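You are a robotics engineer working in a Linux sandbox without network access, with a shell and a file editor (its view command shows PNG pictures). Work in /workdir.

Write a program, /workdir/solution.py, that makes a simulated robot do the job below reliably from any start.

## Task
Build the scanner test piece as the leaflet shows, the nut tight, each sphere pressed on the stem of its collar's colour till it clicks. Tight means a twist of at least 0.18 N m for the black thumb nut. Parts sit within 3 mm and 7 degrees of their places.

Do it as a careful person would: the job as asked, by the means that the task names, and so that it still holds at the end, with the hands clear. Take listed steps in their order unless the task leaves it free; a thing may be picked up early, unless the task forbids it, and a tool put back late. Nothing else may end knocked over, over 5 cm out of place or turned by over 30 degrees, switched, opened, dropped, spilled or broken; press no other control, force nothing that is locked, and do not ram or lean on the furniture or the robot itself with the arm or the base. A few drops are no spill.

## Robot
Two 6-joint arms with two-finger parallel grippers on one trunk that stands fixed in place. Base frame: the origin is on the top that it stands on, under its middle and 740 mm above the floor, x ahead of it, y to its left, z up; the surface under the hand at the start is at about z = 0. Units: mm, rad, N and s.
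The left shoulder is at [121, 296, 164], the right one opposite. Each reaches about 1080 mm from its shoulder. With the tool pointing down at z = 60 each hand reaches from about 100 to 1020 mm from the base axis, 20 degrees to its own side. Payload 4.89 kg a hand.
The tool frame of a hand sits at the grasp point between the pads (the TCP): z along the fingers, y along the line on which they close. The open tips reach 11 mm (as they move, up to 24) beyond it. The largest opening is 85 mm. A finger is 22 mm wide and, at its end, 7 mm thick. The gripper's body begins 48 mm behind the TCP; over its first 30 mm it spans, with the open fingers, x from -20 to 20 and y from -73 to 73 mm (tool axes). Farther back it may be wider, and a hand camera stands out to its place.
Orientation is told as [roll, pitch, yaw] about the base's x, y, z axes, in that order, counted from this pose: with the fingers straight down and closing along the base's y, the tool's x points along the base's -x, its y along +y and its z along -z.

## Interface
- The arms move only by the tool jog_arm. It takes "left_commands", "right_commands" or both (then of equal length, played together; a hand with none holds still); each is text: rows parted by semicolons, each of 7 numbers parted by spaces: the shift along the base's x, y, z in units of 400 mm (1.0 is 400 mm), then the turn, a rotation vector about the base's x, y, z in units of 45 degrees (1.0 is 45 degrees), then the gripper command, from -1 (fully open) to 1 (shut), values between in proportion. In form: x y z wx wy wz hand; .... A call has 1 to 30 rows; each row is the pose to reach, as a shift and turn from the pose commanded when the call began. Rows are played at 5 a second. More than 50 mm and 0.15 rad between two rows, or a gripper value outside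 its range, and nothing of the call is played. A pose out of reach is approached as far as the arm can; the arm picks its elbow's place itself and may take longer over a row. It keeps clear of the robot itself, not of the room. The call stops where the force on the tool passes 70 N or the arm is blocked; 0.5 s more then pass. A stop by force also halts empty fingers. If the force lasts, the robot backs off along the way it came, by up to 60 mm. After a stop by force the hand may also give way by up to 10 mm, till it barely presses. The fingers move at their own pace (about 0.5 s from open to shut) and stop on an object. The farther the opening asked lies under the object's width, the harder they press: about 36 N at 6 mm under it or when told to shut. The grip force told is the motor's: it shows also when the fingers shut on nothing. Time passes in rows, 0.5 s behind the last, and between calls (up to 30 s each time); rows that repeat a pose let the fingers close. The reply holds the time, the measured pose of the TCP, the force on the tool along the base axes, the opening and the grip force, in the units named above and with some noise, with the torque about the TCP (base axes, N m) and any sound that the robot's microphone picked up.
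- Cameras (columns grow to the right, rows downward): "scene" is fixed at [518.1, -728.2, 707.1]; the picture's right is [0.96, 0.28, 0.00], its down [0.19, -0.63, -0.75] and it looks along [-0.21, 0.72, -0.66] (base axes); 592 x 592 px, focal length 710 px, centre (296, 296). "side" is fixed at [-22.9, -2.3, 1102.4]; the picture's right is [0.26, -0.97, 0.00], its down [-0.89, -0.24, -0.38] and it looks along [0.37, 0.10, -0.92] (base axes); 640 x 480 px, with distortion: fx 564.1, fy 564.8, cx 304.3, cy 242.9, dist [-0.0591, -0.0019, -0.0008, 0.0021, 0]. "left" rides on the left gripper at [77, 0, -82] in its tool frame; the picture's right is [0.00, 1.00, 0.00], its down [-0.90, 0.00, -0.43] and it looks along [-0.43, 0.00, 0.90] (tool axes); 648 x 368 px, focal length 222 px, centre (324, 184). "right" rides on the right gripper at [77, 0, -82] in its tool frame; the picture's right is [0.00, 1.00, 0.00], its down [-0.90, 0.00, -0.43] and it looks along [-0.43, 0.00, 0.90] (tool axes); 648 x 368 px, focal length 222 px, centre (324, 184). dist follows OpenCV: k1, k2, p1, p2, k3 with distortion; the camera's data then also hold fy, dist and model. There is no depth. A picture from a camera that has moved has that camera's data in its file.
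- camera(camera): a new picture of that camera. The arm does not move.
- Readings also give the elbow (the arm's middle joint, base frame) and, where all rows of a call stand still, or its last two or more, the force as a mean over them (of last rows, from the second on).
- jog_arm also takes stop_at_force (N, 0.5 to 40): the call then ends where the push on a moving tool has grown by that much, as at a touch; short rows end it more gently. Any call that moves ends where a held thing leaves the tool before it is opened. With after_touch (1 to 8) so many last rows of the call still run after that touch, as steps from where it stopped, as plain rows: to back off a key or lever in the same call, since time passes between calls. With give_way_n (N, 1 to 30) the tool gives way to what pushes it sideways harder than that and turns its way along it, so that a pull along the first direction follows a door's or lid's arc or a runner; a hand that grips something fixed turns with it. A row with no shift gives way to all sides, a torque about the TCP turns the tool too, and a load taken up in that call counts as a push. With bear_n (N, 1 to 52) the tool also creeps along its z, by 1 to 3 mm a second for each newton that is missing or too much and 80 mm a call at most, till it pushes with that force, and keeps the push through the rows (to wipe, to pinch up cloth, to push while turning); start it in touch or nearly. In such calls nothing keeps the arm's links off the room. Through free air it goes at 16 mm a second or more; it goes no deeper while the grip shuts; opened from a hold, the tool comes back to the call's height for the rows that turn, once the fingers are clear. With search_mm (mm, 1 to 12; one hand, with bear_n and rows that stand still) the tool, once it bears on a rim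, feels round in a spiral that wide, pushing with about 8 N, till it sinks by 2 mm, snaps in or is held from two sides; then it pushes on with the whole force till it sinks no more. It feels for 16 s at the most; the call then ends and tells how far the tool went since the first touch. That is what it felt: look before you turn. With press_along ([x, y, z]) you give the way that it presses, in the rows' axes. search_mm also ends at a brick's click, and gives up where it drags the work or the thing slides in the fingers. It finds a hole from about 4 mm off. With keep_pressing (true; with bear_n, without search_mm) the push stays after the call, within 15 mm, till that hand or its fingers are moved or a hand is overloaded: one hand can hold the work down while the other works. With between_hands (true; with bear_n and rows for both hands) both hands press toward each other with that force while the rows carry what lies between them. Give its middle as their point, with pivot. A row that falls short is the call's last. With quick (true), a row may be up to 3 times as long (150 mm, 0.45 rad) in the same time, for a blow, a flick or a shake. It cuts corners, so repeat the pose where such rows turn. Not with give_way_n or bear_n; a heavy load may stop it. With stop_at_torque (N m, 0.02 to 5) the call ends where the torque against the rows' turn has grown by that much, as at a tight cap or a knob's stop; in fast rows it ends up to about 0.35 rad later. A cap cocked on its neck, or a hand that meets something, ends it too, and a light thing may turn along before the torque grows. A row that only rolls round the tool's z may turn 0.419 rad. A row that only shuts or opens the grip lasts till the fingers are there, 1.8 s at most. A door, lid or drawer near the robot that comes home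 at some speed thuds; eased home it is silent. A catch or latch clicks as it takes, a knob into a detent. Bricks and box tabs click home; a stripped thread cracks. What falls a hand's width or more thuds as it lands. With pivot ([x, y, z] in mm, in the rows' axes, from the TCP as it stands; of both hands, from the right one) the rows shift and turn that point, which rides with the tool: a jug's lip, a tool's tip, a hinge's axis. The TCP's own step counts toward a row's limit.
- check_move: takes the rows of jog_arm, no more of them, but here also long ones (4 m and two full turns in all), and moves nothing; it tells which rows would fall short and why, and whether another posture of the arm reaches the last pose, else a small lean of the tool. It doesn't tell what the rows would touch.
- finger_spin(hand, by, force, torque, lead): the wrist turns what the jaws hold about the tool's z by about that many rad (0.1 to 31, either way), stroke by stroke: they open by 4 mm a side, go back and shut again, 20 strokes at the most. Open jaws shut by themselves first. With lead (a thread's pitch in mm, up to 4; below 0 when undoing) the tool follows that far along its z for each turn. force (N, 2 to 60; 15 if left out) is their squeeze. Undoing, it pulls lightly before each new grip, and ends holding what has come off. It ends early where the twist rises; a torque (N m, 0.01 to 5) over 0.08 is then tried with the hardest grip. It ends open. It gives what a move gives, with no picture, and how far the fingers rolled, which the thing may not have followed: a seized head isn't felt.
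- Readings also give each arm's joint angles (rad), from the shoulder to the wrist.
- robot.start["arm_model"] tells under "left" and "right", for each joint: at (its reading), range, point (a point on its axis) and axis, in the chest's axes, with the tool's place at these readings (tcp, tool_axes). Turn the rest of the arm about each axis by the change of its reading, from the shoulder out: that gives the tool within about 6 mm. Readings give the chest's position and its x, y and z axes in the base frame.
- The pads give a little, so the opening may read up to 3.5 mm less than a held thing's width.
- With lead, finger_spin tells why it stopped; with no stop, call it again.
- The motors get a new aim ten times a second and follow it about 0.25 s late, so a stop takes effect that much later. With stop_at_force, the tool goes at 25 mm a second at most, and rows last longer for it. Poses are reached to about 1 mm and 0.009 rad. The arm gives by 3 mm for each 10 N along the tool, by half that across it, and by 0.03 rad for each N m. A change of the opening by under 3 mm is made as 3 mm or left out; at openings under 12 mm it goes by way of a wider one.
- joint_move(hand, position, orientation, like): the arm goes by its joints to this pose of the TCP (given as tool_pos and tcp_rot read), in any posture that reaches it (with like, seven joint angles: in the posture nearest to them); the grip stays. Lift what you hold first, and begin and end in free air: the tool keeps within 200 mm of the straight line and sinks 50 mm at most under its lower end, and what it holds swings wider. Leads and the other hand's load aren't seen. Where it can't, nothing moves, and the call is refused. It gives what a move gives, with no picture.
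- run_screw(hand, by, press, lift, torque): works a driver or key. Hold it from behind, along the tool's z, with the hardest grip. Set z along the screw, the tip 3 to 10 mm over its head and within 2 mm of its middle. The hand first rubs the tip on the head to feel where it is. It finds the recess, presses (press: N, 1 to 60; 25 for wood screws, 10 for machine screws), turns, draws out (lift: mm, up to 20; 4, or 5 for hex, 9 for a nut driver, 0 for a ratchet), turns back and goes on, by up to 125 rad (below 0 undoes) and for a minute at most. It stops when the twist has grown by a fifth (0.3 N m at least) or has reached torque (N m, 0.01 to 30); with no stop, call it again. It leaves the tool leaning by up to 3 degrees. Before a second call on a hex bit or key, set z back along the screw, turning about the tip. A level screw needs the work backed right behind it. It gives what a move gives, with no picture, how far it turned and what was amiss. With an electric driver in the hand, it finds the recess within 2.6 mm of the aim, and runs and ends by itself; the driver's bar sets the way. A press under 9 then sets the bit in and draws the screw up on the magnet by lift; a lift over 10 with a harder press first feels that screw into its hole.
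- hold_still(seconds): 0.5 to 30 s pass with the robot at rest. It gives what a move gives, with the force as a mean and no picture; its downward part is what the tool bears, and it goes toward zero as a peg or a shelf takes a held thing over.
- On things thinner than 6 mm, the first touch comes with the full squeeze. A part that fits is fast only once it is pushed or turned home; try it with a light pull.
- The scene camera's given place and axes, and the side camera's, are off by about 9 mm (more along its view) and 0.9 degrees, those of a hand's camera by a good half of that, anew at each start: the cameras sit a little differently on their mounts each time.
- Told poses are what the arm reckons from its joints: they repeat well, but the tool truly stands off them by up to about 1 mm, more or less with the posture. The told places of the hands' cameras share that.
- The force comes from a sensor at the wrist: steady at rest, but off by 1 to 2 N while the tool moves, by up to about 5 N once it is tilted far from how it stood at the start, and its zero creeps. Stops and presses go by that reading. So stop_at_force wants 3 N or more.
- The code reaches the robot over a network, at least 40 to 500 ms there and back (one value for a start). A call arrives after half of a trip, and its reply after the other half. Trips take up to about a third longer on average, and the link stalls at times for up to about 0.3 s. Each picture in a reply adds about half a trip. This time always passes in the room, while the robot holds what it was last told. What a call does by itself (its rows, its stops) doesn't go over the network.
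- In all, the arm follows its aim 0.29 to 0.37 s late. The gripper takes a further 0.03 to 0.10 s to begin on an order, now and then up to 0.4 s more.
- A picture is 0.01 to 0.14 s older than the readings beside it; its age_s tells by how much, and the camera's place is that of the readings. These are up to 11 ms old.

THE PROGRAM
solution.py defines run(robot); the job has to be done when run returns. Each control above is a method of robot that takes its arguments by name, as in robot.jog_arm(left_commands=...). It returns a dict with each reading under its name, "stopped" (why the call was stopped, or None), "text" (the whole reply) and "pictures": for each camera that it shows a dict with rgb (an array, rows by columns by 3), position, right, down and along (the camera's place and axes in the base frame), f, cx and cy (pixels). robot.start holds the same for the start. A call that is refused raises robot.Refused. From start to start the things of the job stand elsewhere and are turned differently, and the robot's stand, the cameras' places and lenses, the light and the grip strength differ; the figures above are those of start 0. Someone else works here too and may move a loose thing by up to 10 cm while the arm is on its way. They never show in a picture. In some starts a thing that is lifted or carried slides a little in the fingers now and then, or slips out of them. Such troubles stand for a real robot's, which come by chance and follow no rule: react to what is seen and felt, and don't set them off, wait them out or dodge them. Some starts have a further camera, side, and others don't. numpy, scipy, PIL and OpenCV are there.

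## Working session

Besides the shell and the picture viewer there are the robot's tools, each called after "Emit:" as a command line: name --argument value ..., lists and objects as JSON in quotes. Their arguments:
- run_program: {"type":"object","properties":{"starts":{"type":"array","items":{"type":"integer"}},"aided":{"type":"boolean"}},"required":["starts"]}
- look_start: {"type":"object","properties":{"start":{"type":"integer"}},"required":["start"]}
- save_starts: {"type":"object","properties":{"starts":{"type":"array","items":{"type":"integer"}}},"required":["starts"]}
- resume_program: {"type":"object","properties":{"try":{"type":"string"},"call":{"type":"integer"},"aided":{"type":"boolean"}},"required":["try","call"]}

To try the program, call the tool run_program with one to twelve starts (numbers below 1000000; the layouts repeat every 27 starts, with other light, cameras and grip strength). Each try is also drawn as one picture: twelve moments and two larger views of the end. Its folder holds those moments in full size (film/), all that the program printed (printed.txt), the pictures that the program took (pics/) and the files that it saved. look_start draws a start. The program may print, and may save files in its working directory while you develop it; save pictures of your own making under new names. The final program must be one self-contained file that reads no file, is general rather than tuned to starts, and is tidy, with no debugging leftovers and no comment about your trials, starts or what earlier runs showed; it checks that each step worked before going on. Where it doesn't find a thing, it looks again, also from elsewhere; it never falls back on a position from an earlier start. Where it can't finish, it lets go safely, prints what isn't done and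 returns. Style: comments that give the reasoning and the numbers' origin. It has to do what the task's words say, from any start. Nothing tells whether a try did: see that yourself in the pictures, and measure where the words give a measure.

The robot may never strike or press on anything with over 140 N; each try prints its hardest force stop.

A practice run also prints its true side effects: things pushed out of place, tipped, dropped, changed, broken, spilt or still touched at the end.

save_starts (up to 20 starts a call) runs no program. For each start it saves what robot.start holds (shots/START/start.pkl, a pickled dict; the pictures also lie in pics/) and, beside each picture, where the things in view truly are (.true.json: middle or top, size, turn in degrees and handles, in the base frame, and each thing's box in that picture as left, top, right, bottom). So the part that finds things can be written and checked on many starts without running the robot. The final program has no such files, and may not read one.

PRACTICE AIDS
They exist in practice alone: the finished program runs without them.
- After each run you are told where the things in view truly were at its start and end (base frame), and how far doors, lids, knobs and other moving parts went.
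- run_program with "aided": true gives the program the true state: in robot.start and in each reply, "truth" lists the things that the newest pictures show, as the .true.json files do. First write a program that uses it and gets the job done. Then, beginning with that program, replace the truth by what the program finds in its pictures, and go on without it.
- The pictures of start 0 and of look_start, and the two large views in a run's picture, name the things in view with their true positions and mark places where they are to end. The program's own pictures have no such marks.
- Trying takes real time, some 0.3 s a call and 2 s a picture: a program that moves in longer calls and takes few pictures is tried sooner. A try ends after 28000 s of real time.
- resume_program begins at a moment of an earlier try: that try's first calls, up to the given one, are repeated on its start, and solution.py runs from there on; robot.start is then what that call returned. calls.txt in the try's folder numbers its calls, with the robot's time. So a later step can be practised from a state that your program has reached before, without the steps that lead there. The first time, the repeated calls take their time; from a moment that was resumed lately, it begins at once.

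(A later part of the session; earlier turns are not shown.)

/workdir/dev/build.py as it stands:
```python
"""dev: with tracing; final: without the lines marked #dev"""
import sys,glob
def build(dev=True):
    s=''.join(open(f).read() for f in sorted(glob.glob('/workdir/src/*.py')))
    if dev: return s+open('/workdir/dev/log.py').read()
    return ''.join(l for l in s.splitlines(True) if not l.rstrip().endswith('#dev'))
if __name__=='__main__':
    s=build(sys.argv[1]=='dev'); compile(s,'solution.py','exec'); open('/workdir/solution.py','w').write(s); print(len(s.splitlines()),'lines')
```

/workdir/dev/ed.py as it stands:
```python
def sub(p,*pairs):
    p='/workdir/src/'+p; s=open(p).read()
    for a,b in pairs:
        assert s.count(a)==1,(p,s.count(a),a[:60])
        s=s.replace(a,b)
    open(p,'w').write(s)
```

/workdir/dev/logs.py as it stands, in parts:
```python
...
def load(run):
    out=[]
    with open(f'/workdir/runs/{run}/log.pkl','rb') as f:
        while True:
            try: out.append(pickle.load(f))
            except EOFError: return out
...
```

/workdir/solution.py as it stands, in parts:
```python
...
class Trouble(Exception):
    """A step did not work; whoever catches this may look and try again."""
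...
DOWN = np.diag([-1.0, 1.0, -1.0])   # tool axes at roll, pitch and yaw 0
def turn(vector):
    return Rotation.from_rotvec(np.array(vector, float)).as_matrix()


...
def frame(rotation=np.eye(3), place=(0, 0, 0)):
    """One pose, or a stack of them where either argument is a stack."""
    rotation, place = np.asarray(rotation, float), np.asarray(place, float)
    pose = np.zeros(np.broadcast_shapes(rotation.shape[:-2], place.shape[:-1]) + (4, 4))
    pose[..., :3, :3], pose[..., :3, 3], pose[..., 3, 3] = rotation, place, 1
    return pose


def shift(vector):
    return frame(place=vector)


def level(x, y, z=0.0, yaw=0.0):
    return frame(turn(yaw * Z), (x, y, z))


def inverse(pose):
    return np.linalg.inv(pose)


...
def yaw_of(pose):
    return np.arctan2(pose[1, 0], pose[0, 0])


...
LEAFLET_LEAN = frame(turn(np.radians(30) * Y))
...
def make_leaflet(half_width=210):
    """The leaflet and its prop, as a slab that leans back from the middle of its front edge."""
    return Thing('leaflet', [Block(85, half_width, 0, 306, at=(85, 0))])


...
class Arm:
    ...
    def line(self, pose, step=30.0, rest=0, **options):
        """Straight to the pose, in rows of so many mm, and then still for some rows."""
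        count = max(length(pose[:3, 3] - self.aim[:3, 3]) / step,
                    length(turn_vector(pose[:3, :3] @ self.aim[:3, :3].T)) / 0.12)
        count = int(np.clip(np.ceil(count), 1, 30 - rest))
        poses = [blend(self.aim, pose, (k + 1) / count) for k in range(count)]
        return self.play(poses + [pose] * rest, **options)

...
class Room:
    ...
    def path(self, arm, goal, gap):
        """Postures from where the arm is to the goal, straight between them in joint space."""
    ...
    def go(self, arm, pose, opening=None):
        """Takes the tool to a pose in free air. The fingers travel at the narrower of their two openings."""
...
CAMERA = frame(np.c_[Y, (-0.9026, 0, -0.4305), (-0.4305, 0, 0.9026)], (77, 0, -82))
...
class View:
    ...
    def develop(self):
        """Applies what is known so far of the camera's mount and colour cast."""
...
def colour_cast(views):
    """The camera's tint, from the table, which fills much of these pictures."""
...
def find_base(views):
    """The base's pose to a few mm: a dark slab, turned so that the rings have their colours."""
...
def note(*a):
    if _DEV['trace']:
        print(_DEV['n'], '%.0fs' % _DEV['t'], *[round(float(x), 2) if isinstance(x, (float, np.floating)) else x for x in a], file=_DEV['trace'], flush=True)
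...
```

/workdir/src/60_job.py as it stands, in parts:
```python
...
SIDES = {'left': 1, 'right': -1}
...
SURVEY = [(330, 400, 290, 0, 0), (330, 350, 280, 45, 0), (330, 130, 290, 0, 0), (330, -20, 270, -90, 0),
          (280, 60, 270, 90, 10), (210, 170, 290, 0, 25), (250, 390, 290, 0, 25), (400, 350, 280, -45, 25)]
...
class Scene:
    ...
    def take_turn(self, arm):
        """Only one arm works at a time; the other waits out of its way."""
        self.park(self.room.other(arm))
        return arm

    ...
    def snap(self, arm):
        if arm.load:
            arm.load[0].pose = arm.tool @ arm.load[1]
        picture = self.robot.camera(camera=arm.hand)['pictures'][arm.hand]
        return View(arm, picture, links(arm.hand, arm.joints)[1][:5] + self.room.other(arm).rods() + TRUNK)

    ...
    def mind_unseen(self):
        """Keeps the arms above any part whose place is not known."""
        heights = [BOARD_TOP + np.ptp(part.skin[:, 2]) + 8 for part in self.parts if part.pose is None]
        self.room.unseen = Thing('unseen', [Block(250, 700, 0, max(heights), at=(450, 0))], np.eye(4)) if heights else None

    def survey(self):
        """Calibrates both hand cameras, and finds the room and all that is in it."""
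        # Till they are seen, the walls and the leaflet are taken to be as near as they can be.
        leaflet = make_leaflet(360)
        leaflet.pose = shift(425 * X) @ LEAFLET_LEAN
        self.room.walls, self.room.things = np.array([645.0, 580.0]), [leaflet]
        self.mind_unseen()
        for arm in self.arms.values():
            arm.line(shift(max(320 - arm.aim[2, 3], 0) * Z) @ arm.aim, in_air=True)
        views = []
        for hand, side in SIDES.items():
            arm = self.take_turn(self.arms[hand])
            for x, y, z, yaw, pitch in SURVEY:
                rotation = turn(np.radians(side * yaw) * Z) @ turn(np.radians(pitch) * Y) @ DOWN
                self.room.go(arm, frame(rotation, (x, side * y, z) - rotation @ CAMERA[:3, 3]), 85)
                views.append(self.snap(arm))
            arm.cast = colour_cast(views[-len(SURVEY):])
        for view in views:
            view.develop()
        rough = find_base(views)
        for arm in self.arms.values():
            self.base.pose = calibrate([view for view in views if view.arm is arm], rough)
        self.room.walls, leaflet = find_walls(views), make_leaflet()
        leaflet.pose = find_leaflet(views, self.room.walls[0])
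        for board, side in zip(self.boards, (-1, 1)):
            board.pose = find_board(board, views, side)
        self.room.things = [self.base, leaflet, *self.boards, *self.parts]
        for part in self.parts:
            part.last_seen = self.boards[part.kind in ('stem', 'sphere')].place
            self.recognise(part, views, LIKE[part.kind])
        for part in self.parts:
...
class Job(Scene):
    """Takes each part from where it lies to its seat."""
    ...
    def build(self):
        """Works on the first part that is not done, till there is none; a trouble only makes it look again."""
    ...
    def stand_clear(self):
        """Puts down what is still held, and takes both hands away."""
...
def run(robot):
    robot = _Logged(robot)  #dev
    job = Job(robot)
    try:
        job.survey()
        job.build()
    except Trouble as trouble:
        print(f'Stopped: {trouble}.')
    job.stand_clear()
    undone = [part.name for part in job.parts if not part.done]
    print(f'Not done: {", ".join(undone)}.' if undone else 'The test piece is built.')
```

```bash
cd /workdir && cat src/50_plan.py; grep -n -A60 "^ *104 213s search" runs/018_start49/trace.txt | grep -v "^.*camera\|jog" | cut -c1-200 | head -70
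```

```text
# ------------------------------------------------------------------- grips

APPROACH = 45.0      # the fingers come and go along their own line from this far
LIFT = 35.0          # clears a stem's holder, and what else is low
HOVER = 16.0         # a held part is measured this far over what takes it, as it may have slid
LEAST_ROOM = 0.8     # for the fingertips; a light touch of the table does no harm
OPEN_MIDDLE = np.array([360.0, 0.0, 0.0])   # about here both hands can lean every way


def holds(part, most_pitch):
    """Ways to hold a part, as its poses in the tool frame, and what each one risks.

    The fingers always close across the part's axis, so that they square it up.
    They may be pitched about that line, and touch it with any spot of the pads.
    """
    poses, risks = [], []
    for pitch, across, depth in itertools.product(np.radians(range(-most_pitch, most_pitch + 1, 15)),
                                                  (0, -3, 3, -5, 5, -7, 7), (3.5, 5, 6.5, 8, 10, 14)):
        held = frame(turn(pitch * Y) @ DOWN, (across, 0, tip_reach(part.width) - depth)) @ shift(-part.grip_point)
        margin = min(depth, PAD_WIDTH / 2 - abs(across))   # from the pad's nearest edge
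        risk = 14 / margin + 0.03 * abs(across) + abs(pitch) * (0.3 if part.kind == 'sphere' else 3)
        if part.kind == 'sphere':
            # Seen from too nearly above, the ball hides its collar.
            risk += 6 * max(1.1 - angle(apply(inverse(held), CAMERA[:3, 3]) - part.grip_point, Z), 0)
        poses.append(held)
        risks.append(risk)
    return np.array(poses), np.array(risks)


def spun(part, pose):
    """The turns of the part about its own axis that look the same as this pose."""
    count = 4 if part.kind == 'plate' else 24
    return pose @ frame(turn(np.arange(count)[:, None] * 2 * np.pi / count * Z))


def shunning(part, tools):
    """A cost for tool poses much like those that did not work with the part."""
    corners = np.vstack(pad_corners(part.width))
    return sum(3 * (length(carried(tools, corners) - apply(tool, corners)).max(1) < 12) for tool in part.shunned)


class Stances:
    """Where a hand may stand to hold a part: for each hold, at each of the part's poses."""

    def __init__(self, room, arm, part, poses, held, rise):
        self.room, self.arm, self.part, self.rise = room, arm, part, rise
        self.tools = poses @ inverse(np.reshape(held, (-1, 1, 4, 4)))
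        # A first cost, from what is quick to tell: reach, lean and the room for the pads.
        tools, corners = self.tools.reshape(-1, 4, 4), np.vstack(pad_corners(part.width))
        pads = room.ball_clearance(carried(tools, corners), np.zeros(len(corners)), (part,))
        self.joints = joints_for(arm.hand, tools)
        cost = (0.2 * length((self.joints - arm.joints) * JOINT_WEIGHT)
                + 1.2 * angle(tools[:, :3, 2], -Z) ** 2 + 0.5 * np.maximum(4 - pads, 0) + shunning(part, tools))
        self.cost = np.where(np.isnan(cost) | (pads < LEAST_ROOM), np.inf, cost).reshape(-1, len(poses))

    def best(self, hold=0):
        """The cost, the tool's pose and the opening with which the whole arm has most room."""
        good = np.isfinite(self.cost[hold])
        tools, cost, width = self.tools[hold, good], self.cost[hold, good], self.part.width
        result = np.inf, None, None

        def room_at(poses, gap):
            return self.room.clearance(self.arm, joints_for(self.arm.hand, poses), gap, (self.part,))

        for rise in (0, self.rise, self.rise / 2):
            good = room_at(shift(rise * Z) @ tools, width) > LEAST_ROOM
            tools, cost = tools[good], cost[good]
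        # The camera should see the part, both from there and from where the hand comes in.
        sight = np.vstack([along(15 * Z, CAMERA[:3, 3] - back * Z, 6)[4:] for back in (0, APPROACH)])
        cost = cost + 0.2 * np.maximum(8 - self.room.ball_clearance(carried(tools, sight), 0 * sight[:, 0], (self.part,)), 0)
        for opening, extra in ((width + 14, 0), (width + 7, 1.5)):
            if len(tools) and result[0] > cost.min() + extra:
                least = np.min([room_at(tools @ shift(-back * Z), opening) for back in (0, APPROACH / 2, APPROACH)], 0)
                # Raised off the support, what is left is the room to the neighbours.
                aside = self.room.hand_clearance(shift(6 * Z) @ tools, opening, (self.part,))
                total = np.where(least > LEAST_ROOM, cost + extra + 0.7 * np.maximum(6.5 - aside, 0), np.inf)
                if total.min() < result[0]:
                    result = total.min(), tools[np.argmin(total)], opening
        return result


def choose_hold(room, arm, part, goal):
    """The best way to take a part that also lets the hand set it at the goal, if there is one.

    Returns the cost, the part's pose in the tool frame, the tool's pose and the opening.
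    """
    held, risks = holds(part, 180 if goal is None else 90)
    ends = [Stances(room, arm, part, spun(part, pose), held, rise) for pose, rise in
            ((part.pose, LIFT), (goal, part.entry + HOVER)) if pose is not None]
    bounds = risks + sum(end.cost.min(1) for end in ends)
    best = np.inf, None, None, None
    for hold in np.argsort(bounds):
        if bounds[hold] >= best[0] - 0.2:
            break
        cost, tool, opening = ends[0].best(hold)
        if np.isfinite(cost):
            cost += risks[hold] + sum(end.best(hold)[0] for end in ends[1:])
            if cost < best[0]:
                best = cost, held[hold], tool, opening
    note('hold', part.name, arm.hand, goal is not None, best[0], best[1] is not None and describe(part, *best[1:]))  #dev
    return best


def free_spots(room, part):
    """Level spots on the table or a board with room for the part, the handiest first."""
    spots = np.vstack([flat_grid(np.arange(220, 480, 20), np.arange(-520, 521, 20), floor).reshape(-1, 3)
                       for floor in (0.0, BOARD_TOP)])
    disc = np.vstack([share * (part.reach + 8) * around(12) for share in (0, 0.5, 1)])

    def distances(offsets):
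        return room.distance((spots[:, None] + offsets).reshape(-1, 3), (part,), 60.0).reshape(len(spots), -1)

    flat = (distances(disc - Z).max(1) < 0) & (distances(disc + 2 * Z).min(1) > 1.5)
    headroom = distances(disc + 25 * Z).min(1) + distances(2 * disc + 60 * Z).min(1)
    cost = length((spots - OPEN_MIDDLE) / (60, 200, 100)) - headroom / 10
    return spots[flat][np.argsort(cost[flat])]


def resting_places(room, arm):
    """Tool poses and openings for putting the held part down in the open, lying as it did when it was taken."""
    part, held = arm.load
    lowest = min((points @ arm.taken_at[2, :3]).min() for points in
                 (apply(held, part.skin), np.vstack(pad_corners(part.width)) + 2 * Z))
    turns = turn(np.arange(12)[:, None] * np.pi / 6 * Z) @ arm.taken_at[:3, :3]
    for spot in free_spots(room, part)[:40]:
        poses = frame(turns, spot - lowest * Z - turns @ apply(held, part.middle) * (1, 1, 0)) @ held
        stances = [Stances(room, arm, part, pose[None], held, LIFT).best() for pose in poses]
        for _, tool, opening in sorted(stances, key=lambda stance: stance[0]):
            if tool is not None:
                yield tool, opening


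def choose_push(room, arm, part):
    """How the shut fingertips can push a part into the open: the tool's pose behind it, and its move."""
    skin = apply(part.pose, part.skin)
    moves = around(24)[:, None] * np.arange(5, 71, 5)[:, None]
    ring = np.vstack([(part.reach + out) * around(16) + up * Z for out, up in ((6, 0), (20, 5), (35, 25))])

    def distances(points):
        return room.distance((moves[..., None, :] + points).reshape(-1, 3), (part,)).reshape(*moves.shape[:2], -1)

    # The part slides along what it only grazes.
    graze = np.maximum.accumulate(np.maximum(-distances(skin[skin[:, 2] > skin[:, 2].min() + 2]).min(2), 0), 1)
    merit = (np.mean(distances(part.place + ring) > 1, 2) - length(moves) / 700 - graze / 30
             - length((part.place + moves - OPEN_MIDDLE) / (600, 2000, np.inf)))
    merit[(graze > 3.5) | (length(moves) < 20)] = -np.inf
    rotations = pointing(np.zeros(3), 0)[:, :3, :3]
    tips = np.vstack(pad_corners(0))
    best = np.inf, None, None
    for row, scores in zip(moves, merit):
        move, way = row[np.argmax(scores)], unit(row[0])
        if not np.isfinite(scores.max()):
            continue
        # The fingers reach 14 mm from their middle at the most.
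        line = part.place - np.arange(90)[:, None] * way
        start = line[np.argmax(part.distance(line) > 17)]
        for height in (3, 6, 10):
            places = start * (1, 1, 0) - rotations[:, :, 2] * (1, 1, 0) * tip_reach(0)
            places[:, 2] = skin[:, 2].min() + height - (rotations[:, 2] @ tips.T).min(1)
            tools = frame(rotations, places)
            cost = (8 * (merit.max() - scores.max()) + 0.15 * height + 1.2 * angle(tools[:, :3, 2], -Z) ** 2
                    + 0.2 * length((joints_for(arm.hand, tools) - arm.joints) * JOINT_WEIGHT) + shunning(part, tools))
            tools, cost = tools[cost < best[0]], cost[cost < best[0]]
            ends = shift(move + 8 * way) @ tools   # 8 mm is about the gap that the fingers close first
            good = np.ones(len(tools), bool)
            for poses, skip in ([(tools @ shift(-back * Z), ()) for back in (0, APPROACH / 2, APPROACH)]
                                + [(tools + share * (ends - tools), (part,)) for share in (0.25, 0.5, 0.75, 1)]
                                + [(ends @ shift(-APPROACH * Z), (part,))]):
                good[good] = room.clearance(arm, joints_for(arm.hand, poses[good]), 0, skip) > 2
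            if good.any() and height < np.ptp(skin[:, 2]) - 4:
                best = cost[good].min(), tools[good][np.argmin(cost[good])], move + 8 * way
    note('push', part.name, arm.hand, best[0], best[2], best[1] is not None and best[1][:3, 2:].T)  #dev
    return best[1:]


def aligned(part, pose, seat):
    """The seat, turned about the part's axis so that the part at this pose has to turn least."""
    local = inverse(seat) @ pose
    yaw = yaw_of(swing(local[:3, 2], Z) @ local[:3, :3])
    return seat @ level(0, 0, 0, np.round(yaw / (np.pi / 2)) * np.pi / 2 if part.kind == 'plate' else yaw)


def pointing(target, back):
    """Tool poses that point at a target from so far back, from above and aslant, at any roll."""
    leans = [np.eye(3)] + [turn(np.radians(tilt) * axis) for tilt in (22, 44) for axis in around(8)]
    rotations = np.array([lean @ turn(roll * np.pi / 6 * Z) @ DOWN for lean in leans for roll in range(12)])
    return frame(rotations, target - back * rotations[:, :, 2])


def lookouts(room, arm, target, back, earlier=(), axis=None, skip=()):
    """Poses from which the hand's camera sees the target, the best first.

    A good one is near, close to the arm's posture, off the earlier lines of
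    sight, and side-on to the given axis.
    """
    poses = np.vstack([pointing(target, back + more) for more in (0, 60, 140)])
    joints, eyes = joints_for(arm.hand, poses), (poses @ CAMERA)[:, :3, 3]
    cost = (0.8 * length((joints - arm.joints) * JOINT_WEIGHT) + length(eyes - target) / 60
            + 2 * np.maximum(angle(eyes - target, Z) - 0.8, 0))
    for view in earlier:
        cost += 4 * np.maximum(0.8 - angle(eyes - target, view.place - target), 0)
    if axis is not None:
        cost += 4 * (unit(eyes - target) @ axis) ** 2
    order = np.argsort(cost)[:np.isfinite(cost).sum()]
    for batch in np.array_split(order, len(order) // 16 + 1):
        for k in batch[room.clearance(arm, joints[batch], arm.gap, load=arm.load) > 15]:
            if room.distance(along(target, eyes[k], 6)[3:], (*skip, room.unseen)).min() > 4:
                yield poses[k]
52:104 213s search [-0.32 -0.59  0.19] [-0.2  0.5  1.2]
53-105 214s lower 5 [-0.32 -0.59  0.19] [0.  0.5 0.8]
54-109 218s set small step plate 1 0.52 [0.55 0.1  0.06] 2.51
55-113 223s inspect thumb nut 0.38 [ 174.1 -289.8    9. ] tilt 28.6 [ 1.03 -0.81 -0.92]
56-113 223s recognise thumb nut [0.38 0.16 0.08 0.01 0.01] [ 174.1 -289.8    9.1] tilt 28.5
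57-117 230s inspect thumb nut 0.39 [ 174.2 -289.5    9.5] tilt 28.0 [0.08 0.3  0.49]
58-117 230s recognise thumb nut [0.1  0.16 0.   0.  ] False
59-119 237s recognise thumb nut [0.1  0.16 0.  ] False
60-121 243s recognise thumb nut [0.04 0.16 0.   0.09] False
61-123 251s recognise thumb nut [0.01 0.04 0.16 0.   0.   0.09] False
62-125 259s recognise thumb nut [0.01 0.   0.02 0.16 0.   0.  ] False
63-127 267s recognise thumb nut [0.05 0.01 0.16 0.   0.   0.  ] False
64-129 276s recognise thumb nut [0.01 0.   0.01 0.05 0.16 0.   0.  ] False
65-131 287s recognise thumb nut [0.01 0.   0.01 0.05 0.16 0.   0.  ] False
66-133 296s recognise thumb nut [0.02 0.01 0.05 0.01 0.16 0.  ] False
67-135 305s recognise thumb nut [0.02 0.01 0.05 0.01 0.   0.   0.16] False
68-137 314s recognise thumb nut [0.08 0.01 0.04 0.   0.02 0.01 0.01] False
69-139 322s recognise thumb nut [0.08 0.01 0.01 0.04 0.01 0.01 0.02] False
70-141 331s recognise thumb nut [0.08 0.01 0.01 0.04 0.01 0.01 0.02] False
71-144 345s recognise thumb nut [0.15 0.19 0.08 0.02 0.01 0.01 0.04] False
72-146 354s recognise thumb nut [0.13 0.17 0.08 0.01 0.01 0.04 0.01] False
73-148 362s recognise thumb nut [0.   0.13 0.15 0.15 0.02 0.08 0.02] False
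74-150 373s recognise thumb nut [0.   0.25 0.15 0.14 0.09 0.02 0.08] [268.1 254.5   9.9] tilt 44.4
75-154 386s inspect thumb nut 0.29 [269.9 254.1  10.6] tilt 47.4 [ 1.74 -0.4   0.63]
76-154 386s recognise thumb nut [0.   0.24 0.07 0.16 0.13 0.1  0.08] False
77-156 397s recognise thumb nut [0.   0.24 0.15 0.14 0.13 0.1  0.08] False
78-158 406s recognise thumb nut [0.24 0.   0.14 0.09 0.14 0.13 0.1 ] False
79-160 418s recognise thumb nut [0.24 0.   0.14 0.09 0.15 0.13 0.1 ] False
80-162 427s recognise thumb nut [0.24 0.   0.14 0.15 0.09 0.13 0.1 ] False
81-165 442s hold thumb nut right True 7.21 pitch -45 across -5.0 depth 5.0 open 42 lean 31
82-167 446s pregrasp thumb nut 0.39 [ 0.22 -0.15  0.92] 4.21
83-169 448s shows thumb nut 0.32 [-0.02  0.02  0.02]
84-170 450s shut 27.2 [-0.34  0.68 -0.4 ] [-0.4 -0.4  0.2]
85-173 457s in hand thumb nut 0.58 [ 0.77 -0.4   0.92] [0.01 0.28 0.01] [0.57 0.58]
86-173 457s base_in [0 1 2 3 5] [-0.56 -0.68 -0.27] [-0.01 -0.   -0.14] 0.11
87-175 461s lower 5 [-0.02  0.25 -1.48] [0.2 0.6 0.7]
88-179 465s set thumb nut 1 0.57 [ 0.13  0.19 -1.02] 3.14
89-181 470s base_in [0 1 2 4 5 7 8] [ 0.59  0.15 -0.53] [0.02 0.08 0.19] 0.17
90-183 538s spin None 18.33 [-0.51 -0.47 -3.64] [-0.3 -0.2  0.2]
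91-184 602s spin None 15.71 [-0.61 -0.47 -6.44] [-0.3 -0.3 -0.4]
92-185 636s STOPPED the twist at the wrist rose to the torque asked for
93-185 636s spin the twist at the wrist rose to the torque asked for 3.93 [-0.91 -0.77 -7.34] [-0.3  0.1  0.1]
94-189 640s set thumb nut 1 0.35 [-0.37 -0.58 -0.39] 2.61
95-193 646s inspect cone 0.74 [ 431.4 -326.7   29.7] tilt 0.7 [0.21 0.22 1.47]
96-193 646s hold cone right True 2.02 pitch -0 across 0.0 depth 8.0 open 54 lean 1
97-196 651s pregrasp cone 0.72 [-0.03  0.18 -1.18] 0.18
98-198 654s shows cone 0.66 [ 0.01  0.3  -0.46]
99-199 656s shut 40.0 [-0.36  0.18 -0.  ] [ 0.4  1.  -0.2]
100-202 662s in hand cone 0.53 [-0.81 -0.64 -0.07] [-0.17 -0.63 -0.  ] [0.53 0.34]
101-202 662s base_in [2 6 7 8] [-0.79 -0.09 -0.66] [-0.06 -0.1   0.31] 0.22
102-204 666s lower 5 [-0.06  0.31 -0.39] [-0.7  0.4  1.3]
103-208 670s set cone 1 0.75 [ 0.71 -0.12  0.12] 0.15
104-215 689s inspect red stem 0.61 [312.9 418.5  35.1] tilt 0.2 [-0.01  0.42 -2.15]
105-215 689s hold red stem left True 1.8 pitch -0 across 0.0 depth 10.0 open 29 lean 0
106-217 694s pregrasp red stem 0.61 [ 0.23 -0.13  0.01] 1.19
107-219 697s shows red stem 0.54 [ 0.26 -0.17 -0.07]
108-220 699s shut 14.8 [-0.13  0.49  0.25] [ 0.2 -0.1  0.6]
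109-223 706s in hand red stem 0.25 [ 0.38 -0.31  0.39] [ 0.03 -1.06  0.  ] [0.25 0.24]
110-223 706s base_in [3 4 5 6 7 8] [-0.29 -0.87  0.84] [ 0.07  0.03 -0.05] 0.15
111-225 711s lower 5 [ 0.3   0.18 -0.64] [-0.4 -0.2  1.4]
112-229 715s set red stem 1 0.59 [-0.59 -0.79  0.18] 0.75
```

```bash
cd /workdir && ls runs/018_start49 | head -30; cat dev/show.py; cat dev/log.py
```

```text
calls.txt
film
film.png
keep.pkl
log.pkl
pics
printed.txt
solution.py
trace.txt
"""show.py run tags name [k crop cols]"""
from lib import *
a=sys.argv; k=int(a[4]) if len(a)>4 else 3; crop=int(a[5]) if len(a)>5 else 150; cols=int(a[6]) if len(a)>6 else 5
R=[r for run in a[1].split(',') for r in kept(run,None if a[2]=='-' else a[2].split(','),None if a[3]=='-' else a[3])]
sheet([label(overlay(v,[r.part],r.things,k=k,crop=crop or None),f'{r.run[3:]} {r.n} {r.tag}') for r in R for v in r.views],'/workdir/v/a.png',cols=cols)


# ---- development only
import pickle as _pickle, time as _time
np.set_printoptions(precision=2, suppress=True, linewidth=200)
_DEV = {'n': 0, 't': 0.0, 'trace': None, 'keep': None}
def note(*a):
    if _DEV['trace']:
        print(_DEV['n'], '%.0fs' % _DEV['t'], *[round(float(x), 2) if isinstance(x, (float, np.floating)) else x for x in a], file=_DEV['trace'], flush=True)
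def where(p): return f'{p.place.round(1)} tilt {np.degrees(tilt_of(p.pose)):.1f}'
def describe(part, held, tool, opening):
    g = apply(held, part.grip_point)
    return f'pitch {np.degrees(np.arctan2(-held[0, 2], -held[2, 2])):.0f} across {g[0]:.1f} depth {tip_reach(part.width) - g[2]:.1f} open {opening:.0f} lean {np.degrees(angle(tool[:3, 2], -Z)):.0f}'
def keep(tag, part, views, pose=None):
    if _DEV['keep']:
        _pickle.dump(dict(tag=tag, n=_DEV['n'], name=part.name, pose=part.pose if pose is None else pose, load=views[0].arm.load and views[0].arm.load[1],
                          views=[dict(call=v.call, told=v.told, tool=v.tool, gap=v.gap, rods=v.rods, hand=v.arm.hand, mount=v.arm.mount, cast=v.arm.cast) for v in views],
                          things={t.name + str(k): t.pose for k, t in enumerate(_DEV['job'].room.things)}), _DEV['keep']); _DEV['keep'].flush()
_view_init, _job_init = View.__init__, Job.__init__
def _vi(s, *a): s.call = _DEV['n']; _view_init(s, *a)
def _ji(s, *a): _DEV['job'] = s; _job_init(s, *a)
View.__init__, Job.__init__ = _vi, _ji
class _Logged:
    def __init__(s, robot):
        s._r = robot; s.start = robot.start; s.Refused = robot.Refused; s.f = None
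        if not getattr(type(robot), 'offline', False):
            s.f = open('log.pkl', 'wb'); _DEV['trace'] = open('trace.txt', 'w'); _DEV['keep'] = open('keep.pkl', 'wb'); s.put('start', {}, robot.start)
    def put(s, name, kw, o):
        if s.f:
            o = {k: (v if k != 'pictures' else {h: dict(x) for h, x in v.items() if h in ('left', 'right')}) for k, v in o.items()}
            _pickle.dump((name, kw, o), s.f); s.f.flush()
    def __getattr__(s, name):
        def call(**kw):
            o = getattr(s._r, name)(**kw); _DEV['n'] += 1; _DEV['t'] = o.get('time_s', _DEV['t']); s.put(name, kw, o)
            if o.get('stopped') and 'as much as was asked' not in o['stopped']: note('STOPPED', o['stopped'][:150])
            for line in o.get('text', '').splitlines():
                if line.startswith('heard'): note(line)
            return o
        return call
```

View /workdir/runs/018_start49/film.png

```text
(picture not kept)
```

```bash
cd /workdir && cp -r src src_018 && cat dev/ed.py && cat > /tmp/e1.py <<'EOF'
import sys; sys.path.insert(0,'/workdir/dev')
from ed import sub
sub('60_job.py',
('''    def survey(self):
        """Calibrates both hand cameras, and finds the room and all that is in it."""
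        # Till they are seen, the walls and the leaflet are taken to be as near as they can be.
        leaflet = make_leaflet(360)
        leaflet.pose = shift(425 * X) @ LEAFLET_LEAN
        self.room.walls, self.room.things = np.array([645.0, 580.0]), [leaflet]
        self.mind_unseen()
        for arm in self.arms.values():
            arm.line(shift(max(320 - arm.aim[2, 3], 0) * Z) @ arm.aim, in_air=True)
        views = []
        for hand, side in SIDES.items():
            arm = self.take_turn(self.arms[hand])
            for x, y, z, yaw, pitch in SURVEY:
                rotation = turn(np.radians(side * yaw) * Z) @ turn(np.radians(pitch) * Y) @ DOWN
                self.room.go(arm, frame(rotation, (x, side * y, z) - rotation @ CAMERA[:3, 3]), 85)
                views.append(self.snap(arm))
            arm.cast = colour_cast(views[-len(SURVEY):])
        for view in views:
            view.develop()
        rough = find_base(views)
        for arm in self.arms.values():
            self.base.pose = calibrate([view for view in views if view.arm is arm], rough)
        self.room.walls''',
'''    def tour(self, rise):
        """Pictures from the survey's places, or so far over them; finds the base and calibrates on it."""
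        views = []
        for hand, side in SIDES.items():
            arm = self.take_turn(self.arms[hand])
            for x, y, z, yaw, pitch in SURVEY:
                rotation = turn(np.radians(side * yaw) * Z) @ turn(np.radians(pitch) * Y) @ DOWN
                self.room.go(arm, frame(rotation, (x, side * y, z + rise) - rotation @ CAMERA[:3, 3]), 85)
                views.append(self.snap(arm))
            arm.mount, arm.cast = np.eye(4), colour_cast(views[-len(SURVEY):])
        for view in views:
            view.develop()
        rough = find_base(views)
        for arm in self.arms.values():
            self.base.pose = calibrate([view for view in views if view.arm is arm], rough)
        return views

    def survey(self):
        """Finds the room and all that is in it."""
        # Till they are seen, the walls and the leaflet are taken to be as near as they can be.
        leaflet = make_leaflet(360)
        leaflet.pose = shift(425 * X) @ LEAFLET_LEAN
        self.room.walls, self.room.things = np.array([645.0, 580.0]), [leaflet]
        self.mind_unseen()
        for arm in self.arms.values():
            arm.line(shift(max(320 - arm.aim[2, 3], 0) * Z) @ arm.aim, in_air=True)
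        try:
            views = self.tour(0)
        except Trouble as trouble:
            print(f'Once more: {trouble}.')
            views = self.tour(30)
        self.room.walls'''),
('''    try:
        job.survey()
        job.build()
    except Trouble as trouble:
        print(f'Stopped: {trouble}.')
    job.stand_clear()
    undone = [part.name for part in job.parts if not part.done]
    print(f'Not done: {", ".join(undone)}.' if undone else 'The test piece is built.')''',
'''    try:
        job.survey()
        job.build()
        print('The test piece is built.')
    except Trouble as trouble:
        undone = ', '.join(part.name for part in job.parts if not part.done)
        print(f'Stopped: {trouble}. Not done: {undone or "the last look at the piece"}.')
    finally:
        job.stand_clear()'''))
EOF
python3 /tmp/e1.py && python3 dev/build.py dev && cat >> solution.py <<'EOF'

# ---- fault injection, development only
_T = dict(cal=0, base=set(), stem=0, sph=0)
_cal = calibrate
def calibrate(views, pose):
    _T['cal'] += 1
    if _T['cal'] == 2:
        raise Trouble('TEST calibration')
    return _cal(views, pose)
_hover, _press, _seat_from, _stand = Job.hover, Job.press, Job.seat_from, Job.stand_over
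def _move(job, key, by):
    if key not in _T['base']:
        _T['base'].add(key)
        pose = shift((by[0], by[1], 0)) @ job.base.pose @ level(0, 0, 0, np.radians(by[2]))
        for p in job.parts:
            if p.seated:
                p.pose = pose @ inverse(job.base.pose) @ p.pose
        note('TEST base was', job.base.pose[:3, 3], np.degrees(yaw_of(job.base.pose)))
        job.base.pose = pose
def hover(s, arm):
    n = arm.load[0].name
    if n == 'large step plate': _move(s, n, (30, -70, 8))
    if n == 'thumb nut': _move(s, n, (25, 20, -5))
    if n == 'red stem': _move(s, n, (9, 8, 2))
    r = _hover(s, arm); note('TEST base now', s.base.pose[:3, 3], np.degrees(yaw_of(s.base.pose))); return r
def stand(s, part, *a):
    if part.kind == 'nut': _move(s, 'spin', (15, -30, 0))
    return _stand(s, part, *a)
def press(arm, forces):
    if len(forces) == 2:
        _T['sph'] += 1
        if _T['sph'] in (1, 4):
            note('TEST no press'); return False
    return _press(arm, forces)
def seat_from(s, view, part):
    r = _seat_from(s, view, part)
    if part.name == 'yellow sphere' and _T['stem'] < 2:
        _T['stem'] += 1; note('TEST stem unseen'); return None
    return r
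Job.hover, Job.press, Job.seat_from, Job.stand_over = hover, staticmethod(press), seat_from, stand
EOF
python3 -c "import solution"; awk 'length>120' src/*.py | grep -v '#dev' | cut -c1-200
```

```text
def sub(p,*pairs):
    p='/workdir/src/'+p; s=open(p).read()
    for a,b in pairs:
        assert s.count(a)==1,(p,s.count(a),a[:60])
        s=s.replace(a,b)
    open(p,'w').write(s)
1961 lines
        parts.append(Part(f'{size} step plate', 'plate', [Block(width / 2, width / 2, 0, 10), Hole(6.3, 10, square=True)],
            sums = [cv2.boxFilter(values, -1, (size[0] + 2 * n, size[1] + 2 * n), normalize=False) for n in (wide, narrow)]
    return np.array([cells[np.flatnonzero(table.sum(axis) > 12)[-1]] + CELL for axis, cells in enumerate((PLAN_X, PLAN_Y))])
            merit = sureness(middle) * (middle > left) * (middle >= right) * np.exp(-0.7 * (offsets[1:-1] / window) ** 2)
            push = view.focal / depth * np.c_[normals, -np.sum(normals * local[:, :2], 1) / depth[:, 0]] @ view.pose[:3, :3].T
        cost = cost + 0.2 * np.maximum(8 - self.room.ball_clearance(carried(tools, sight), 0 * sight[:, 0], (self.part,)), 0)
        self.room.unseen = Thing('unseen', [Block(250, 700, 0, max(heights), at=(450, 0))], np.eye(4)) if heights else None
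        poses = [fit(part, move @ was, [view], (1, 0.5, 1, loose, 0.05, loose), move @ anchor, reaches=(3, 2, 1.2, 1, 1))
```

Emit:
run_program --starts '[0,3,14,47]'

```text
start 0: the program ran to its end; ended at 722 s after 326 calls; force stops 0; side effects: none; picture: runs/019_start0/film.png
truly, at the start (base frame, mm): test piece base middle [286.0, 19.0, 35.0], turned 10.0 degrees; red stem middle [267.0, 398.0, 35.0], turned 37.0 degrees; yellow stem middle [449.0, 377.0, 44.0], turned -91.0 degrees; green stem middle [447.0, 215.0, 53.0], turned -91.0 degrees; blue stem middle [448.0, 323.0, 62.0], turned -91.0 degrees; large step plate middle [240.0, -266.0, 13.0], turned -6.0 degrees; medium step plate middle [438.0, -141.0, 13.0], turned 161.0 degrees; small step plate middle [268.0, -359.0, 11.0], turned -35.0 degrees; gauge cone middle [216.0, -196.0, 27.0], turned -38.0 degrees; red collar sphere middle [397.0, 288.0, 20.0], turned -129.0 degrees; yellow collar sphere middle [319.0, 316.0, 22.0], turned 143.0 degrees; green collar sphere middle [293.0, 190.0, 24.0], turned -57.0 degrees; blue collar sphere middle [358.0, 216.0, 32.0], turned -161.0 degrees; black thumb nut middle [398.0, -252.0, 17.0], turned 105.0 degrees; test piece leaflet middle [623.0, -72.0, 133.0], turned -94.0 degrees; sphere parts board middle [363.0, 297.0, 12.0], turned -91.0 degrees
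truly, at the end (base frame, mm): test piece base middle [286.0, 18.0, 35.0], turned 10.0 degrees; red stem middle [399.0, -17.0, 50.0], turned -43.0 degrees; yellow stem middle [192.0, -55.0, 59.0], turned -171.0 degrees; green stem middle [379.0, 91.0, 68.0], turned -110.0 degrees; blue stem middle [172.0, 54.0, 77.0], turned -155.0 degrees; large step plate middle [251.0, 12.0, 28.0], turned 11.0 degrees; medium step plate middle [252.0, 12.0, 38.0], turned -169.0 degrees; small step plate middle [251.0, 12.0, 48.0], turned -79.0 degrees; gauge cone middle [333.0, 27.0, 45.0], turned -89.0 degrees; red collar sphere middle [399.0, -17.0, 86.0], turned 69.0 degrees; yellow collar sphere middle [361.0, -160.0, 22.0], turned -163.0 degrees; green collar sphere middle [293.0, 190.0, 24.0], turned -57.0 degrees; blue collar sphere middle [358.0, 216.0, 32.0], turned -161.0 degrees; black thumb nut middle [251.0, 12.0, 61.0], turned 30.0 degrees; sphere parts board middle [363.0, 297.0, 12.0], turned -91.0 degrees; gauge parts board middle [356.0, -243.0, 4.0], turned -94.0 degrees
Once more: TEST calibration.
Once more: a pose is out of reach, or too near something.
Once more: a pose is out of reach, or too near something.
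Once more: a pose is out of reach, or too near something.
Once more: a pose is out of reach, or too near something.
Once more: a pose is out of reach, or too near something.
Once more: a pose is out of reach, or too near something.
Once more: a pose is out of reach, or too near something.
Once more: a pose is out of reach, or too near something.
Once more: a pose is out of reach, or too near something.
Once more: a pose is out of reach, or too near something.
Once more: a pose is out of reach, or too near something.
Once more: a pose is out of reach, or too near something.
Stopped: the yellow sphere could not be fitted. Not done: yellow sphere, green sphere, blue sphere.

start 3: the program ran to its end; ended at 966 s after 428 calls; force stops 0; side effects: none; picture: runs/019_start3/film.png
truly, at the start (base frame, mm): test piece base middle [252.0, 30.0, 35.0], turned -25.0 degrees; red stem middle [227.0, 207.0, 35.0], turned -51.0 degrees; yellow stem middle [349.0, 371.0, 44.0], turned -90.0 degrees; green stem middle [349.0, 209.0, 53.0], turned -90.0 degrees; blue stem middle [349.0, 317.0, 62.0], turned -90.0 degrees; large step plate middle [255.0, -343.0, 13.0], turned -10.0 degrees; medium step plate middle [263.0, -232.0, 13.0], turned -112.0 degrees; small step plate middle [364.0, -360.0, 11.0], turned 61.0 degrees; gauge cone middle [181.0, -338.0, 30.0], turned 168.0 degrees; red collar sphere middle [147.0, 225.0, 20.0], turned 85.0 degrees; yellow collar sphere middle [517.0, 334.0, 14.0], turned -35.0 degrees; green collar sphere middle [280.0, 385.0, 24.0], turned -98.0 degrees; blue collar sphere middle [191.0, 536.0, 18.0], turned -4.0 degrees; black thumb nut middle [184.0, -150.0, 17.0], turned -134.0 degrees; test piece leaflet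 middle [526.0, -2.0, 133.0], turned -91.0 degrees; sphere parts board middle [264.0, 290.0, 12.0], turned -90.0 degrees
truly, at the end (base frame, mm): test piece base middle [251.0, 29.0, 35.0], turned -24.0 degrees; red stem middle [323.0, -64.0, 50.0], turned 14.0 degrees; yellow stem middle [132.0, 23.0, 59.0], turned -174.0 degrees; green stem middle [369.0, 36.0, 68.0], turned -114.0 degrees; blue stem middle [178.0, 123.0, 77.0], turned -144.0 degrees; large step plate middle [219.0, 44.0, 28.0], turned 65.0 degrees; medium step plate middle [219.0, 44.0, 38.0], turned -25.0 degrees; small step plate middle [219.0, 43.0, 48.0], turned 155.0 degrees; gauge cone middle [295.0, 10.0, 45.0], turned -142.0 degrees; red collar sphere middle [323.0, -64.0, 86.0], turned 47.0 degrees; yellow collar sphere middle [132.0, 23.0, 107.0], turned 96.0 degrees; green collar sphere middle [369.0, 36.0, 127.0], turned 76.0 degrees; blue collar sphere middle [178.0, 123.0, 148.0], turned -46.0 degrees; black thumb nut middle [219.0, 44.0, 61.0], turned -49.0 degrees; sphere parts board middle [264.0, 290.0, 12.0], turned -90.0 degrees; gauge parts board middle [235.0, -246.0, 4.0], turned -87.0 degrees
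Once more: TEST calibration.
Once more: the stem for the yellow sphere was not seen in its socket.
The test piece is built.

start 14: the program ran to its end; ended at 590 s after 230 calls; force stops 0; side effects: none; picture: runs/019_start14/film.png
truly, at the start (base frame, mm): test piece base middle [365.0, -84.0, 35.0], turned 90.0 degrees; red stem middle [368.0, 200.0, 35.0], turned 174.0 degrees; yellow stem middle [402.0, 279.0, 44.0], turned -89.0 degrees; green stem middle [405.0, 117.0, 53.0], turned -89.0 degrees; blue stem middle [403.0, 225.0, 62.0], turned -89.0 degrees; large step plate middle [379.0, -489.0, 12.0], turned 21.0 degrees; medium step plate middle [211.0, -329.0, 13.0], turned -129.0 degrees; small step plate middle [319.0, -289.0, 13.0], turned 45.0 degrees; gauge cone middle [422.0, -394.0, 30.0], turned 17.0 degrees; red collar sphere middle [210.0, 144.0, 20.0], turned -132.0 degrees; yellow collar sphere middle [274.0, 171.0, 22.0], turned 85.0 degrees; green collar sphere middle [268.0, 215.0, 24.0], turned -160.0 degrees; blue collar sphere middle [220.0, 308.0, 32.0], turned 140.0 degrees; black thumb nut middle [315.0, -420.0, 17.0], turned -119.0 degrees; test piece leaflet middle [569.0, -119.0, 133.0], turned -91.0 degrees; sphere parts board middle [318.0, 197.0, 12.0], turned -89.0 degrees
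truly, at the end (base frame, mm): test piece base middle [364.0, -84.0, 35.0], turned 89.0 degrees; red stem middle [360.0, 420.0, 27.0], turned 145.0 degrees; yellow stem middle [402.0, 279.0, 44.0], turned -89.0 degrees; green stem middle [405.0, 117.0, 53.0], turned -89.0 degrees; blue stem middle [403.0, 225.0, 62.0], turned -89.0 degrees; large step plate middle [364.0, -119.0, 28.0], turned 179.0 degrees; medium step plate middle [364.0, -120.0, 38.0], turned -91.0 degrees; small step plate middle [363.0, -119.0, 48.0], turned 89.0 degrees; gauge cone middle [365.0, -36.0, 45.0], turned 76.0 degrees; red collar sphere middle [210.0, 144.0, 20.0], turned -132.0 degrees; yellow collar sphere middle [274.0, 171.0, 22.0], turned 85.0 degrees; green collar sphere middle [268.0, 215.0, 24.0], turned -160.0 degrees; blue collar sphere middle [220.0, 308.0, 32.0], turned 140.0 degrees; black thumb nut middle [363.0, -119.0, 61.0], turned 152.0 degrees; gauge parts board middle [309.0, -364.0, 4.0], turned -95.0 degrees; sphere parts board middle [318.0, 197.0, 12.0], turned -89.0 degrees
Once more: TEST calibration.
Once more: a pose is out of reach, or too near something.
Once more: a pose is out of reach, or too near something.
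Once more: a pose is out of reach, or too near something.
Once more: a pose is out of reach, or too near something.
Once more: a pose is out of reach, or too near something.
Once more: a pose is out of reach, or too near something.
Once more: a pose is out of reach, or too near something.
Once more: a pose is out of reach, or too near something.
Once more: a pose is out of reach, or too near something.
Once more: a pose is out of reach, or too near something.
Once more: a pose is out of reach, or too near something.
Once more: a pose is out of reach, or too near something.
Stopped: the red stem could not be fitted. Not done: red stem, yellow stem, green stem, blue stem, red sphere, yellow sphere, green sphere, blue sphere.

start 47: the program ran to its end; ended at 233 s after 110 calls; force stops 0; side effects: none; picture: runs/019_start47/film.png
truly, at the start (base frame, mm): test piece base middle [284.0, -94.0, 35.0], turned 149.0 degrees; red stem middle [304.0, 81.0, 35.0], turned -134.0 degrees; yellow stem middle [396.0, 269.0, 44.0], turned -87.0 degrees; green stem middle [404.0, 108.0, 53.0], turned -87.0 degrees; blue stem middle [399.0, 215.0, 62.0], turned -87.0 degrees; large step plate middle [225.0, -313.0, 13.0], turned 161.0 degrees; medium step plate middle [317.0, -309.0, 13.0], turned -18.0 degrees; small step plate middle [384.0, -275.0, 13.0], turned 176.0 degrees; gauge cone middle [368.0, -460.0, 30.0], turned -135.0 degrees; red collar sphere middle [434.0, 174.0, 20.0], turned -29.0 degrees; yellow collar sphere middle [366.0, 149.0, 22.0], turned 165.0 degrees; green collar sphere middle [225.0, 103.0, 24.0], turned 139.0 degrees; blue collar sphere middle [216.0, 285.0, 32.0], turned -41.0 degrees; black thumb nut middle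 [452.0, -335.0, 12.0], turned 106.0 degrees; test piece leaflet middle [564.0, -90.0, 133.0], turned -90.0 degrees; gauge parts board middle [314.0, -370.0, 4.0], turned -90.0 degrees
truly, at the end (base frame, mm): test piece base middle [284.0, -94.0, 35.0], turned 149.0 degrees; red stem middle [304.0, 81.0, 35.0], turned -134.0 degrees; yellow stem middle [396.0, 269.0, 44.0], turned -87.0 degrees; green stem middle [404.0, 108.0, 53.0], turned -87.0 degrees; blue stem middle [399.0, 215.0, 62.0], turned -87.0 degrees; large step plate middle [461.0, 420.0, 5.0], turned 11.0 degrees; medium step plate middle [317.0, -309.0, 13.0], turned -18.0 degrees; small step plate middle [384.0, -275.0, 13.0], turned 176.0 degrees; gauge cone middle [368.0, -460.0, 30.0], turned -135.0 degrees; red collar sphere middle [434.0, 174.0, 20.0], turned -29.0 degrees; yellow collar sphere middle [366.0, 149.0, 22.0], turned 165.0 degrees; green collar sphere middle [225.0, 103.0, 24.0], turned 139.0 degrees; blue collar sphere middle [216.0, 285.0, 32.0], turned -41.0 degrees; black thumb nut middle [452.0, -335.0, 12.0], turned 106.0 degrees; gauge parts board middle [314.0, -370.0, 4.0], turned -90.0 degrees; sphere parts board middle [315.0, 184.0, 12.0], turned -87.0 degrees
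Once more: TEST calibration.
Once more: a pose is out of reach, or too near something.
Once more: a pose is out of reach, or too near something.
Once more: a pose is out of reach, or too near something.
Once more: a pose is out of reach, or too near something.
Once more: a pose is out of reach, or too near something.
Once more: a pose is out of reach, or too near something.
Once more: a pose is out of reach, or too near something.
Once more: a pose is out of reach, or too near something.
Once more: a pose is out of reach, or too near something.
Once more: a pose is out of reach, or too near something.
Once more: a pose is out of reach, or too near something.
Once more: a pose is out of reach, or too near something.
Stopped: the large step plate could not be fitted. Not done: large step plate, medium step plate, small step plate, thumb nut, cone, red stem, yellow stem, green stem, blue stem, red sphere, yellow sphere, green sphere, blue sphere.
```

```bash
cd /workdir && for s in 47 14 0; do echo == $s; grep -n -B14 -m2 "TROUBLE a pose" runs/019_start$s/trace.txt | cut -c1-190; done; echo; grep "TEST\|TROUBLE\|press\|aside" runs/019_start3/trace.txt | cut -c1-150 | grep -v "base now" 
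```

```text
== 47
22-74 123s recognise blue sphere [0.25 0.23] False
23-74 123s recognise blue sphere [0.25 0.23] [216.2 284.7  33. ] tilt 3.3
24-79 164s inspect blue sphere 0.63 [215.7 285.3  32.7] tilt 0.3 [-0.42  0.59 -0.27]
25-85 178s inspect large step plate 0.51 [ 224.2 -313.    12.3] tilt 2.2 [-0.44 -0.1  -0.36]
26-85 178s recognise large step plate [0.51 0.32 0.18 0.11 0.23] [ 224.2 -313.    12.4] tilt 1.9
27-89 184s inspect large step plate 0.59 [ 224.2 -313.2   12.6] tilt 0.3 [-0.02 -0.15  0.17]
28-89 184s hold large step plate right True 4.98 pitch -15 across -5.0 depth 5.0 open 70 lean 15
29-91 187s pregrasp large step plate 0.52 [ 0.25 -0.34 -0.57] 0.2
30-93 190s shows large step plate 0.44 [-0.01 -0.3  -0.16]
31-94 192s shut 55.9 [-0.23 -0.07  0.92] [-1.  -0.1  3.5]
32-95 195s TEST base was [283.84 -94.15   0.  ] 148.93
33-97 197s in hand large step plate 0.69 [0.47 0.11 0.1 ] [-0.06 -2.21  0.08] [0.69 0.67]
34-101 203s base_in [0 1 3] [ 4.52 -0.38 -0.1 ] [ 0.01  0.   -0.94] 0.11
35-101 203s base_in [0 1 2 3] [ 0.12 -0.07 -0.24] [ 0.01 -0.01 -0.04] 0.09
36:101 203s TROUBLE a pose is out of reach, or too near something
37:101 203s TROUBLE a pose is out of reach, or too near something
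== 14
87-196 519s base_in [0 1 3 4 7 8] [-0.7   1.02  0.14] [ 0.02 -0.01 -0.38] 0.07
88-196 519s TEST base now [364.09 -84.56   0.  ] 89.02
89-198 522s lower 5 [-0.4   0.23  8.32] [-0.9  0.1 -0.1]
90-200 526s lower 5 [-0.6   0.43 -0.88] [0.4 0.3 0.6]
91-204 530s set cone 1 0.77 [-0.15  0.29 -0.31] 0.32
92-211 549s inspect red stem 0.52 [368.4 199.5  34.8] tilt 0.9 [ 0.09 -0.55 -1.17]
93-211 549s hold red stem left True 1.87 pitch -0 across 0.0 depth 10.0 open 29 lean 1
94-213 554s pregrasp red stem 0.62 [-0.17  0.59  0.41] 1.24
95-215 557s shows red stem 0.54 [ 0.   -0.   -0.04]
96-216 559s shut 14.8 [-0.17  0.05  0.19] [ 0.6 -0.2 -0.7]
97-217 561s TEST base was [364.09 -84.56   0.  ] 89.02
98-219 565s in hand red stem 0.41 [0.37 0.12 0.41] [-0.14 -1.35 -0.  ] [0.41 0.41]
99-223 570s base_in [0 1 2 3 4 5 6] [-2.43  3.1   0.06] [-0.02 -0.01 -0.79] 0.1
100-223 570s base_in [0 1 3 4 5 6] [-0.07  0.06 -0.  ] [-0.   -0.01 -0.02] 0.05
101:223 570s TROUBLE a pose is out of reach, or too near something
102:223 570s TROUBLE a pose is out of reach, or too near something
== 0
147-299 667s press 18 [398.4 -16.6 126.3] [-0.5  0.6 15.7] 0
148-300 669s heard: snap
149-300 669s press 26 [399.8 -17.2 125.2] [-0.7  0.8 23. ] 1
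150-304 672s set red sphere 1 0.49 [-0.71 -0.37  1.04] 1.16
151-308 680s inspect yellow sphere 0.55 [317.7 315.8  22.5] tilt 73.0 [-1.02  0.61 -1.89]
152-308 680s hold yellow sphere left True 4.0 pitch 45 across -3.0 depth 6.5 open 44 lean 29
153-311 685s pregrasp yellow sphere 0.54 [-0.03 -0.54 -0.41] 0.2
154-313 688s shows yellow sphere 0.6 [ 0.13 -0.11 -0.04]
155-314 690s shut 29.6 [-0.48  0.56 -0.42] [0.4 0.3 0.7]
156-317 697s in hand yellow sphere 0.6 [-0.35 -0.15  0.36] [ 1.28  0.25 -1.25] [0.58 0.6 ]
157-317 697s base_in [0 1] [ 0.36  0.79 -0.32] [ 0.   -0.02  0.09] 0.05
158-317 697s stem True 0.62 [-0.21 -0.01  0.01]
159-317 697s TEST stem unseen
160-319 699s base_in [0 2 3 4 5 6 7 8] [-0.01 -0.88 -0.18] [-0.02 -0.01 -0.09] 0.26
161:319 699s TROUBLE a pose is out of reach, or too near something
162:319 699s TROUBLE a pose is out of reach, or too near something

91 184s TEST base was [252.39  29.97   0.  ] -25.08
157 297s TEST base was [251.93  30.13   0.  ] -25.08
171 316s TEST base was [251.92  29.91   0.  ] -25.02
217 562s TEST base was [250.68  28.73   0.  ] -24.43
303 714s TEST no press
311 730s press 18 [325.6 -65.5 127.6] [ 0.  -0.7 16.6] 0
312 732s press 26 [326.4 -65.8 126.2] [-0.4 -0.5 28.2] 1
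330 766s TEST stem unseen
334 772s TEST stem unseen
334 772s TROUBLE the stem for the yellow sphere was not seen in its socket
338 788s aside yellow sphere [ 319.7 -199.6   21. ] tilt 74.6 [-0.3   0.44 -0.54]
363 842s press 16 [143.8  13.8 121.1] [-0.4  0.1  1.2] 0
364 844s press 24 [144.7  14.3 119.7] [0.3 0.  1.3] 1
386 888s press 16 [371.4  46.2 144.6] [-0.9  0.   2.6] 0
387 890s press 24 [372.   46.3 143.1] [-1.9  0.3 23.5] 1
406 923s TEST no press
415 941s press 18 [180.  121.  197.1] [0.2 0.1 2.3] 0
416 944s press 26 [181.2 119.8 195.5] [ 0.7  0.5 23.1] 1
```

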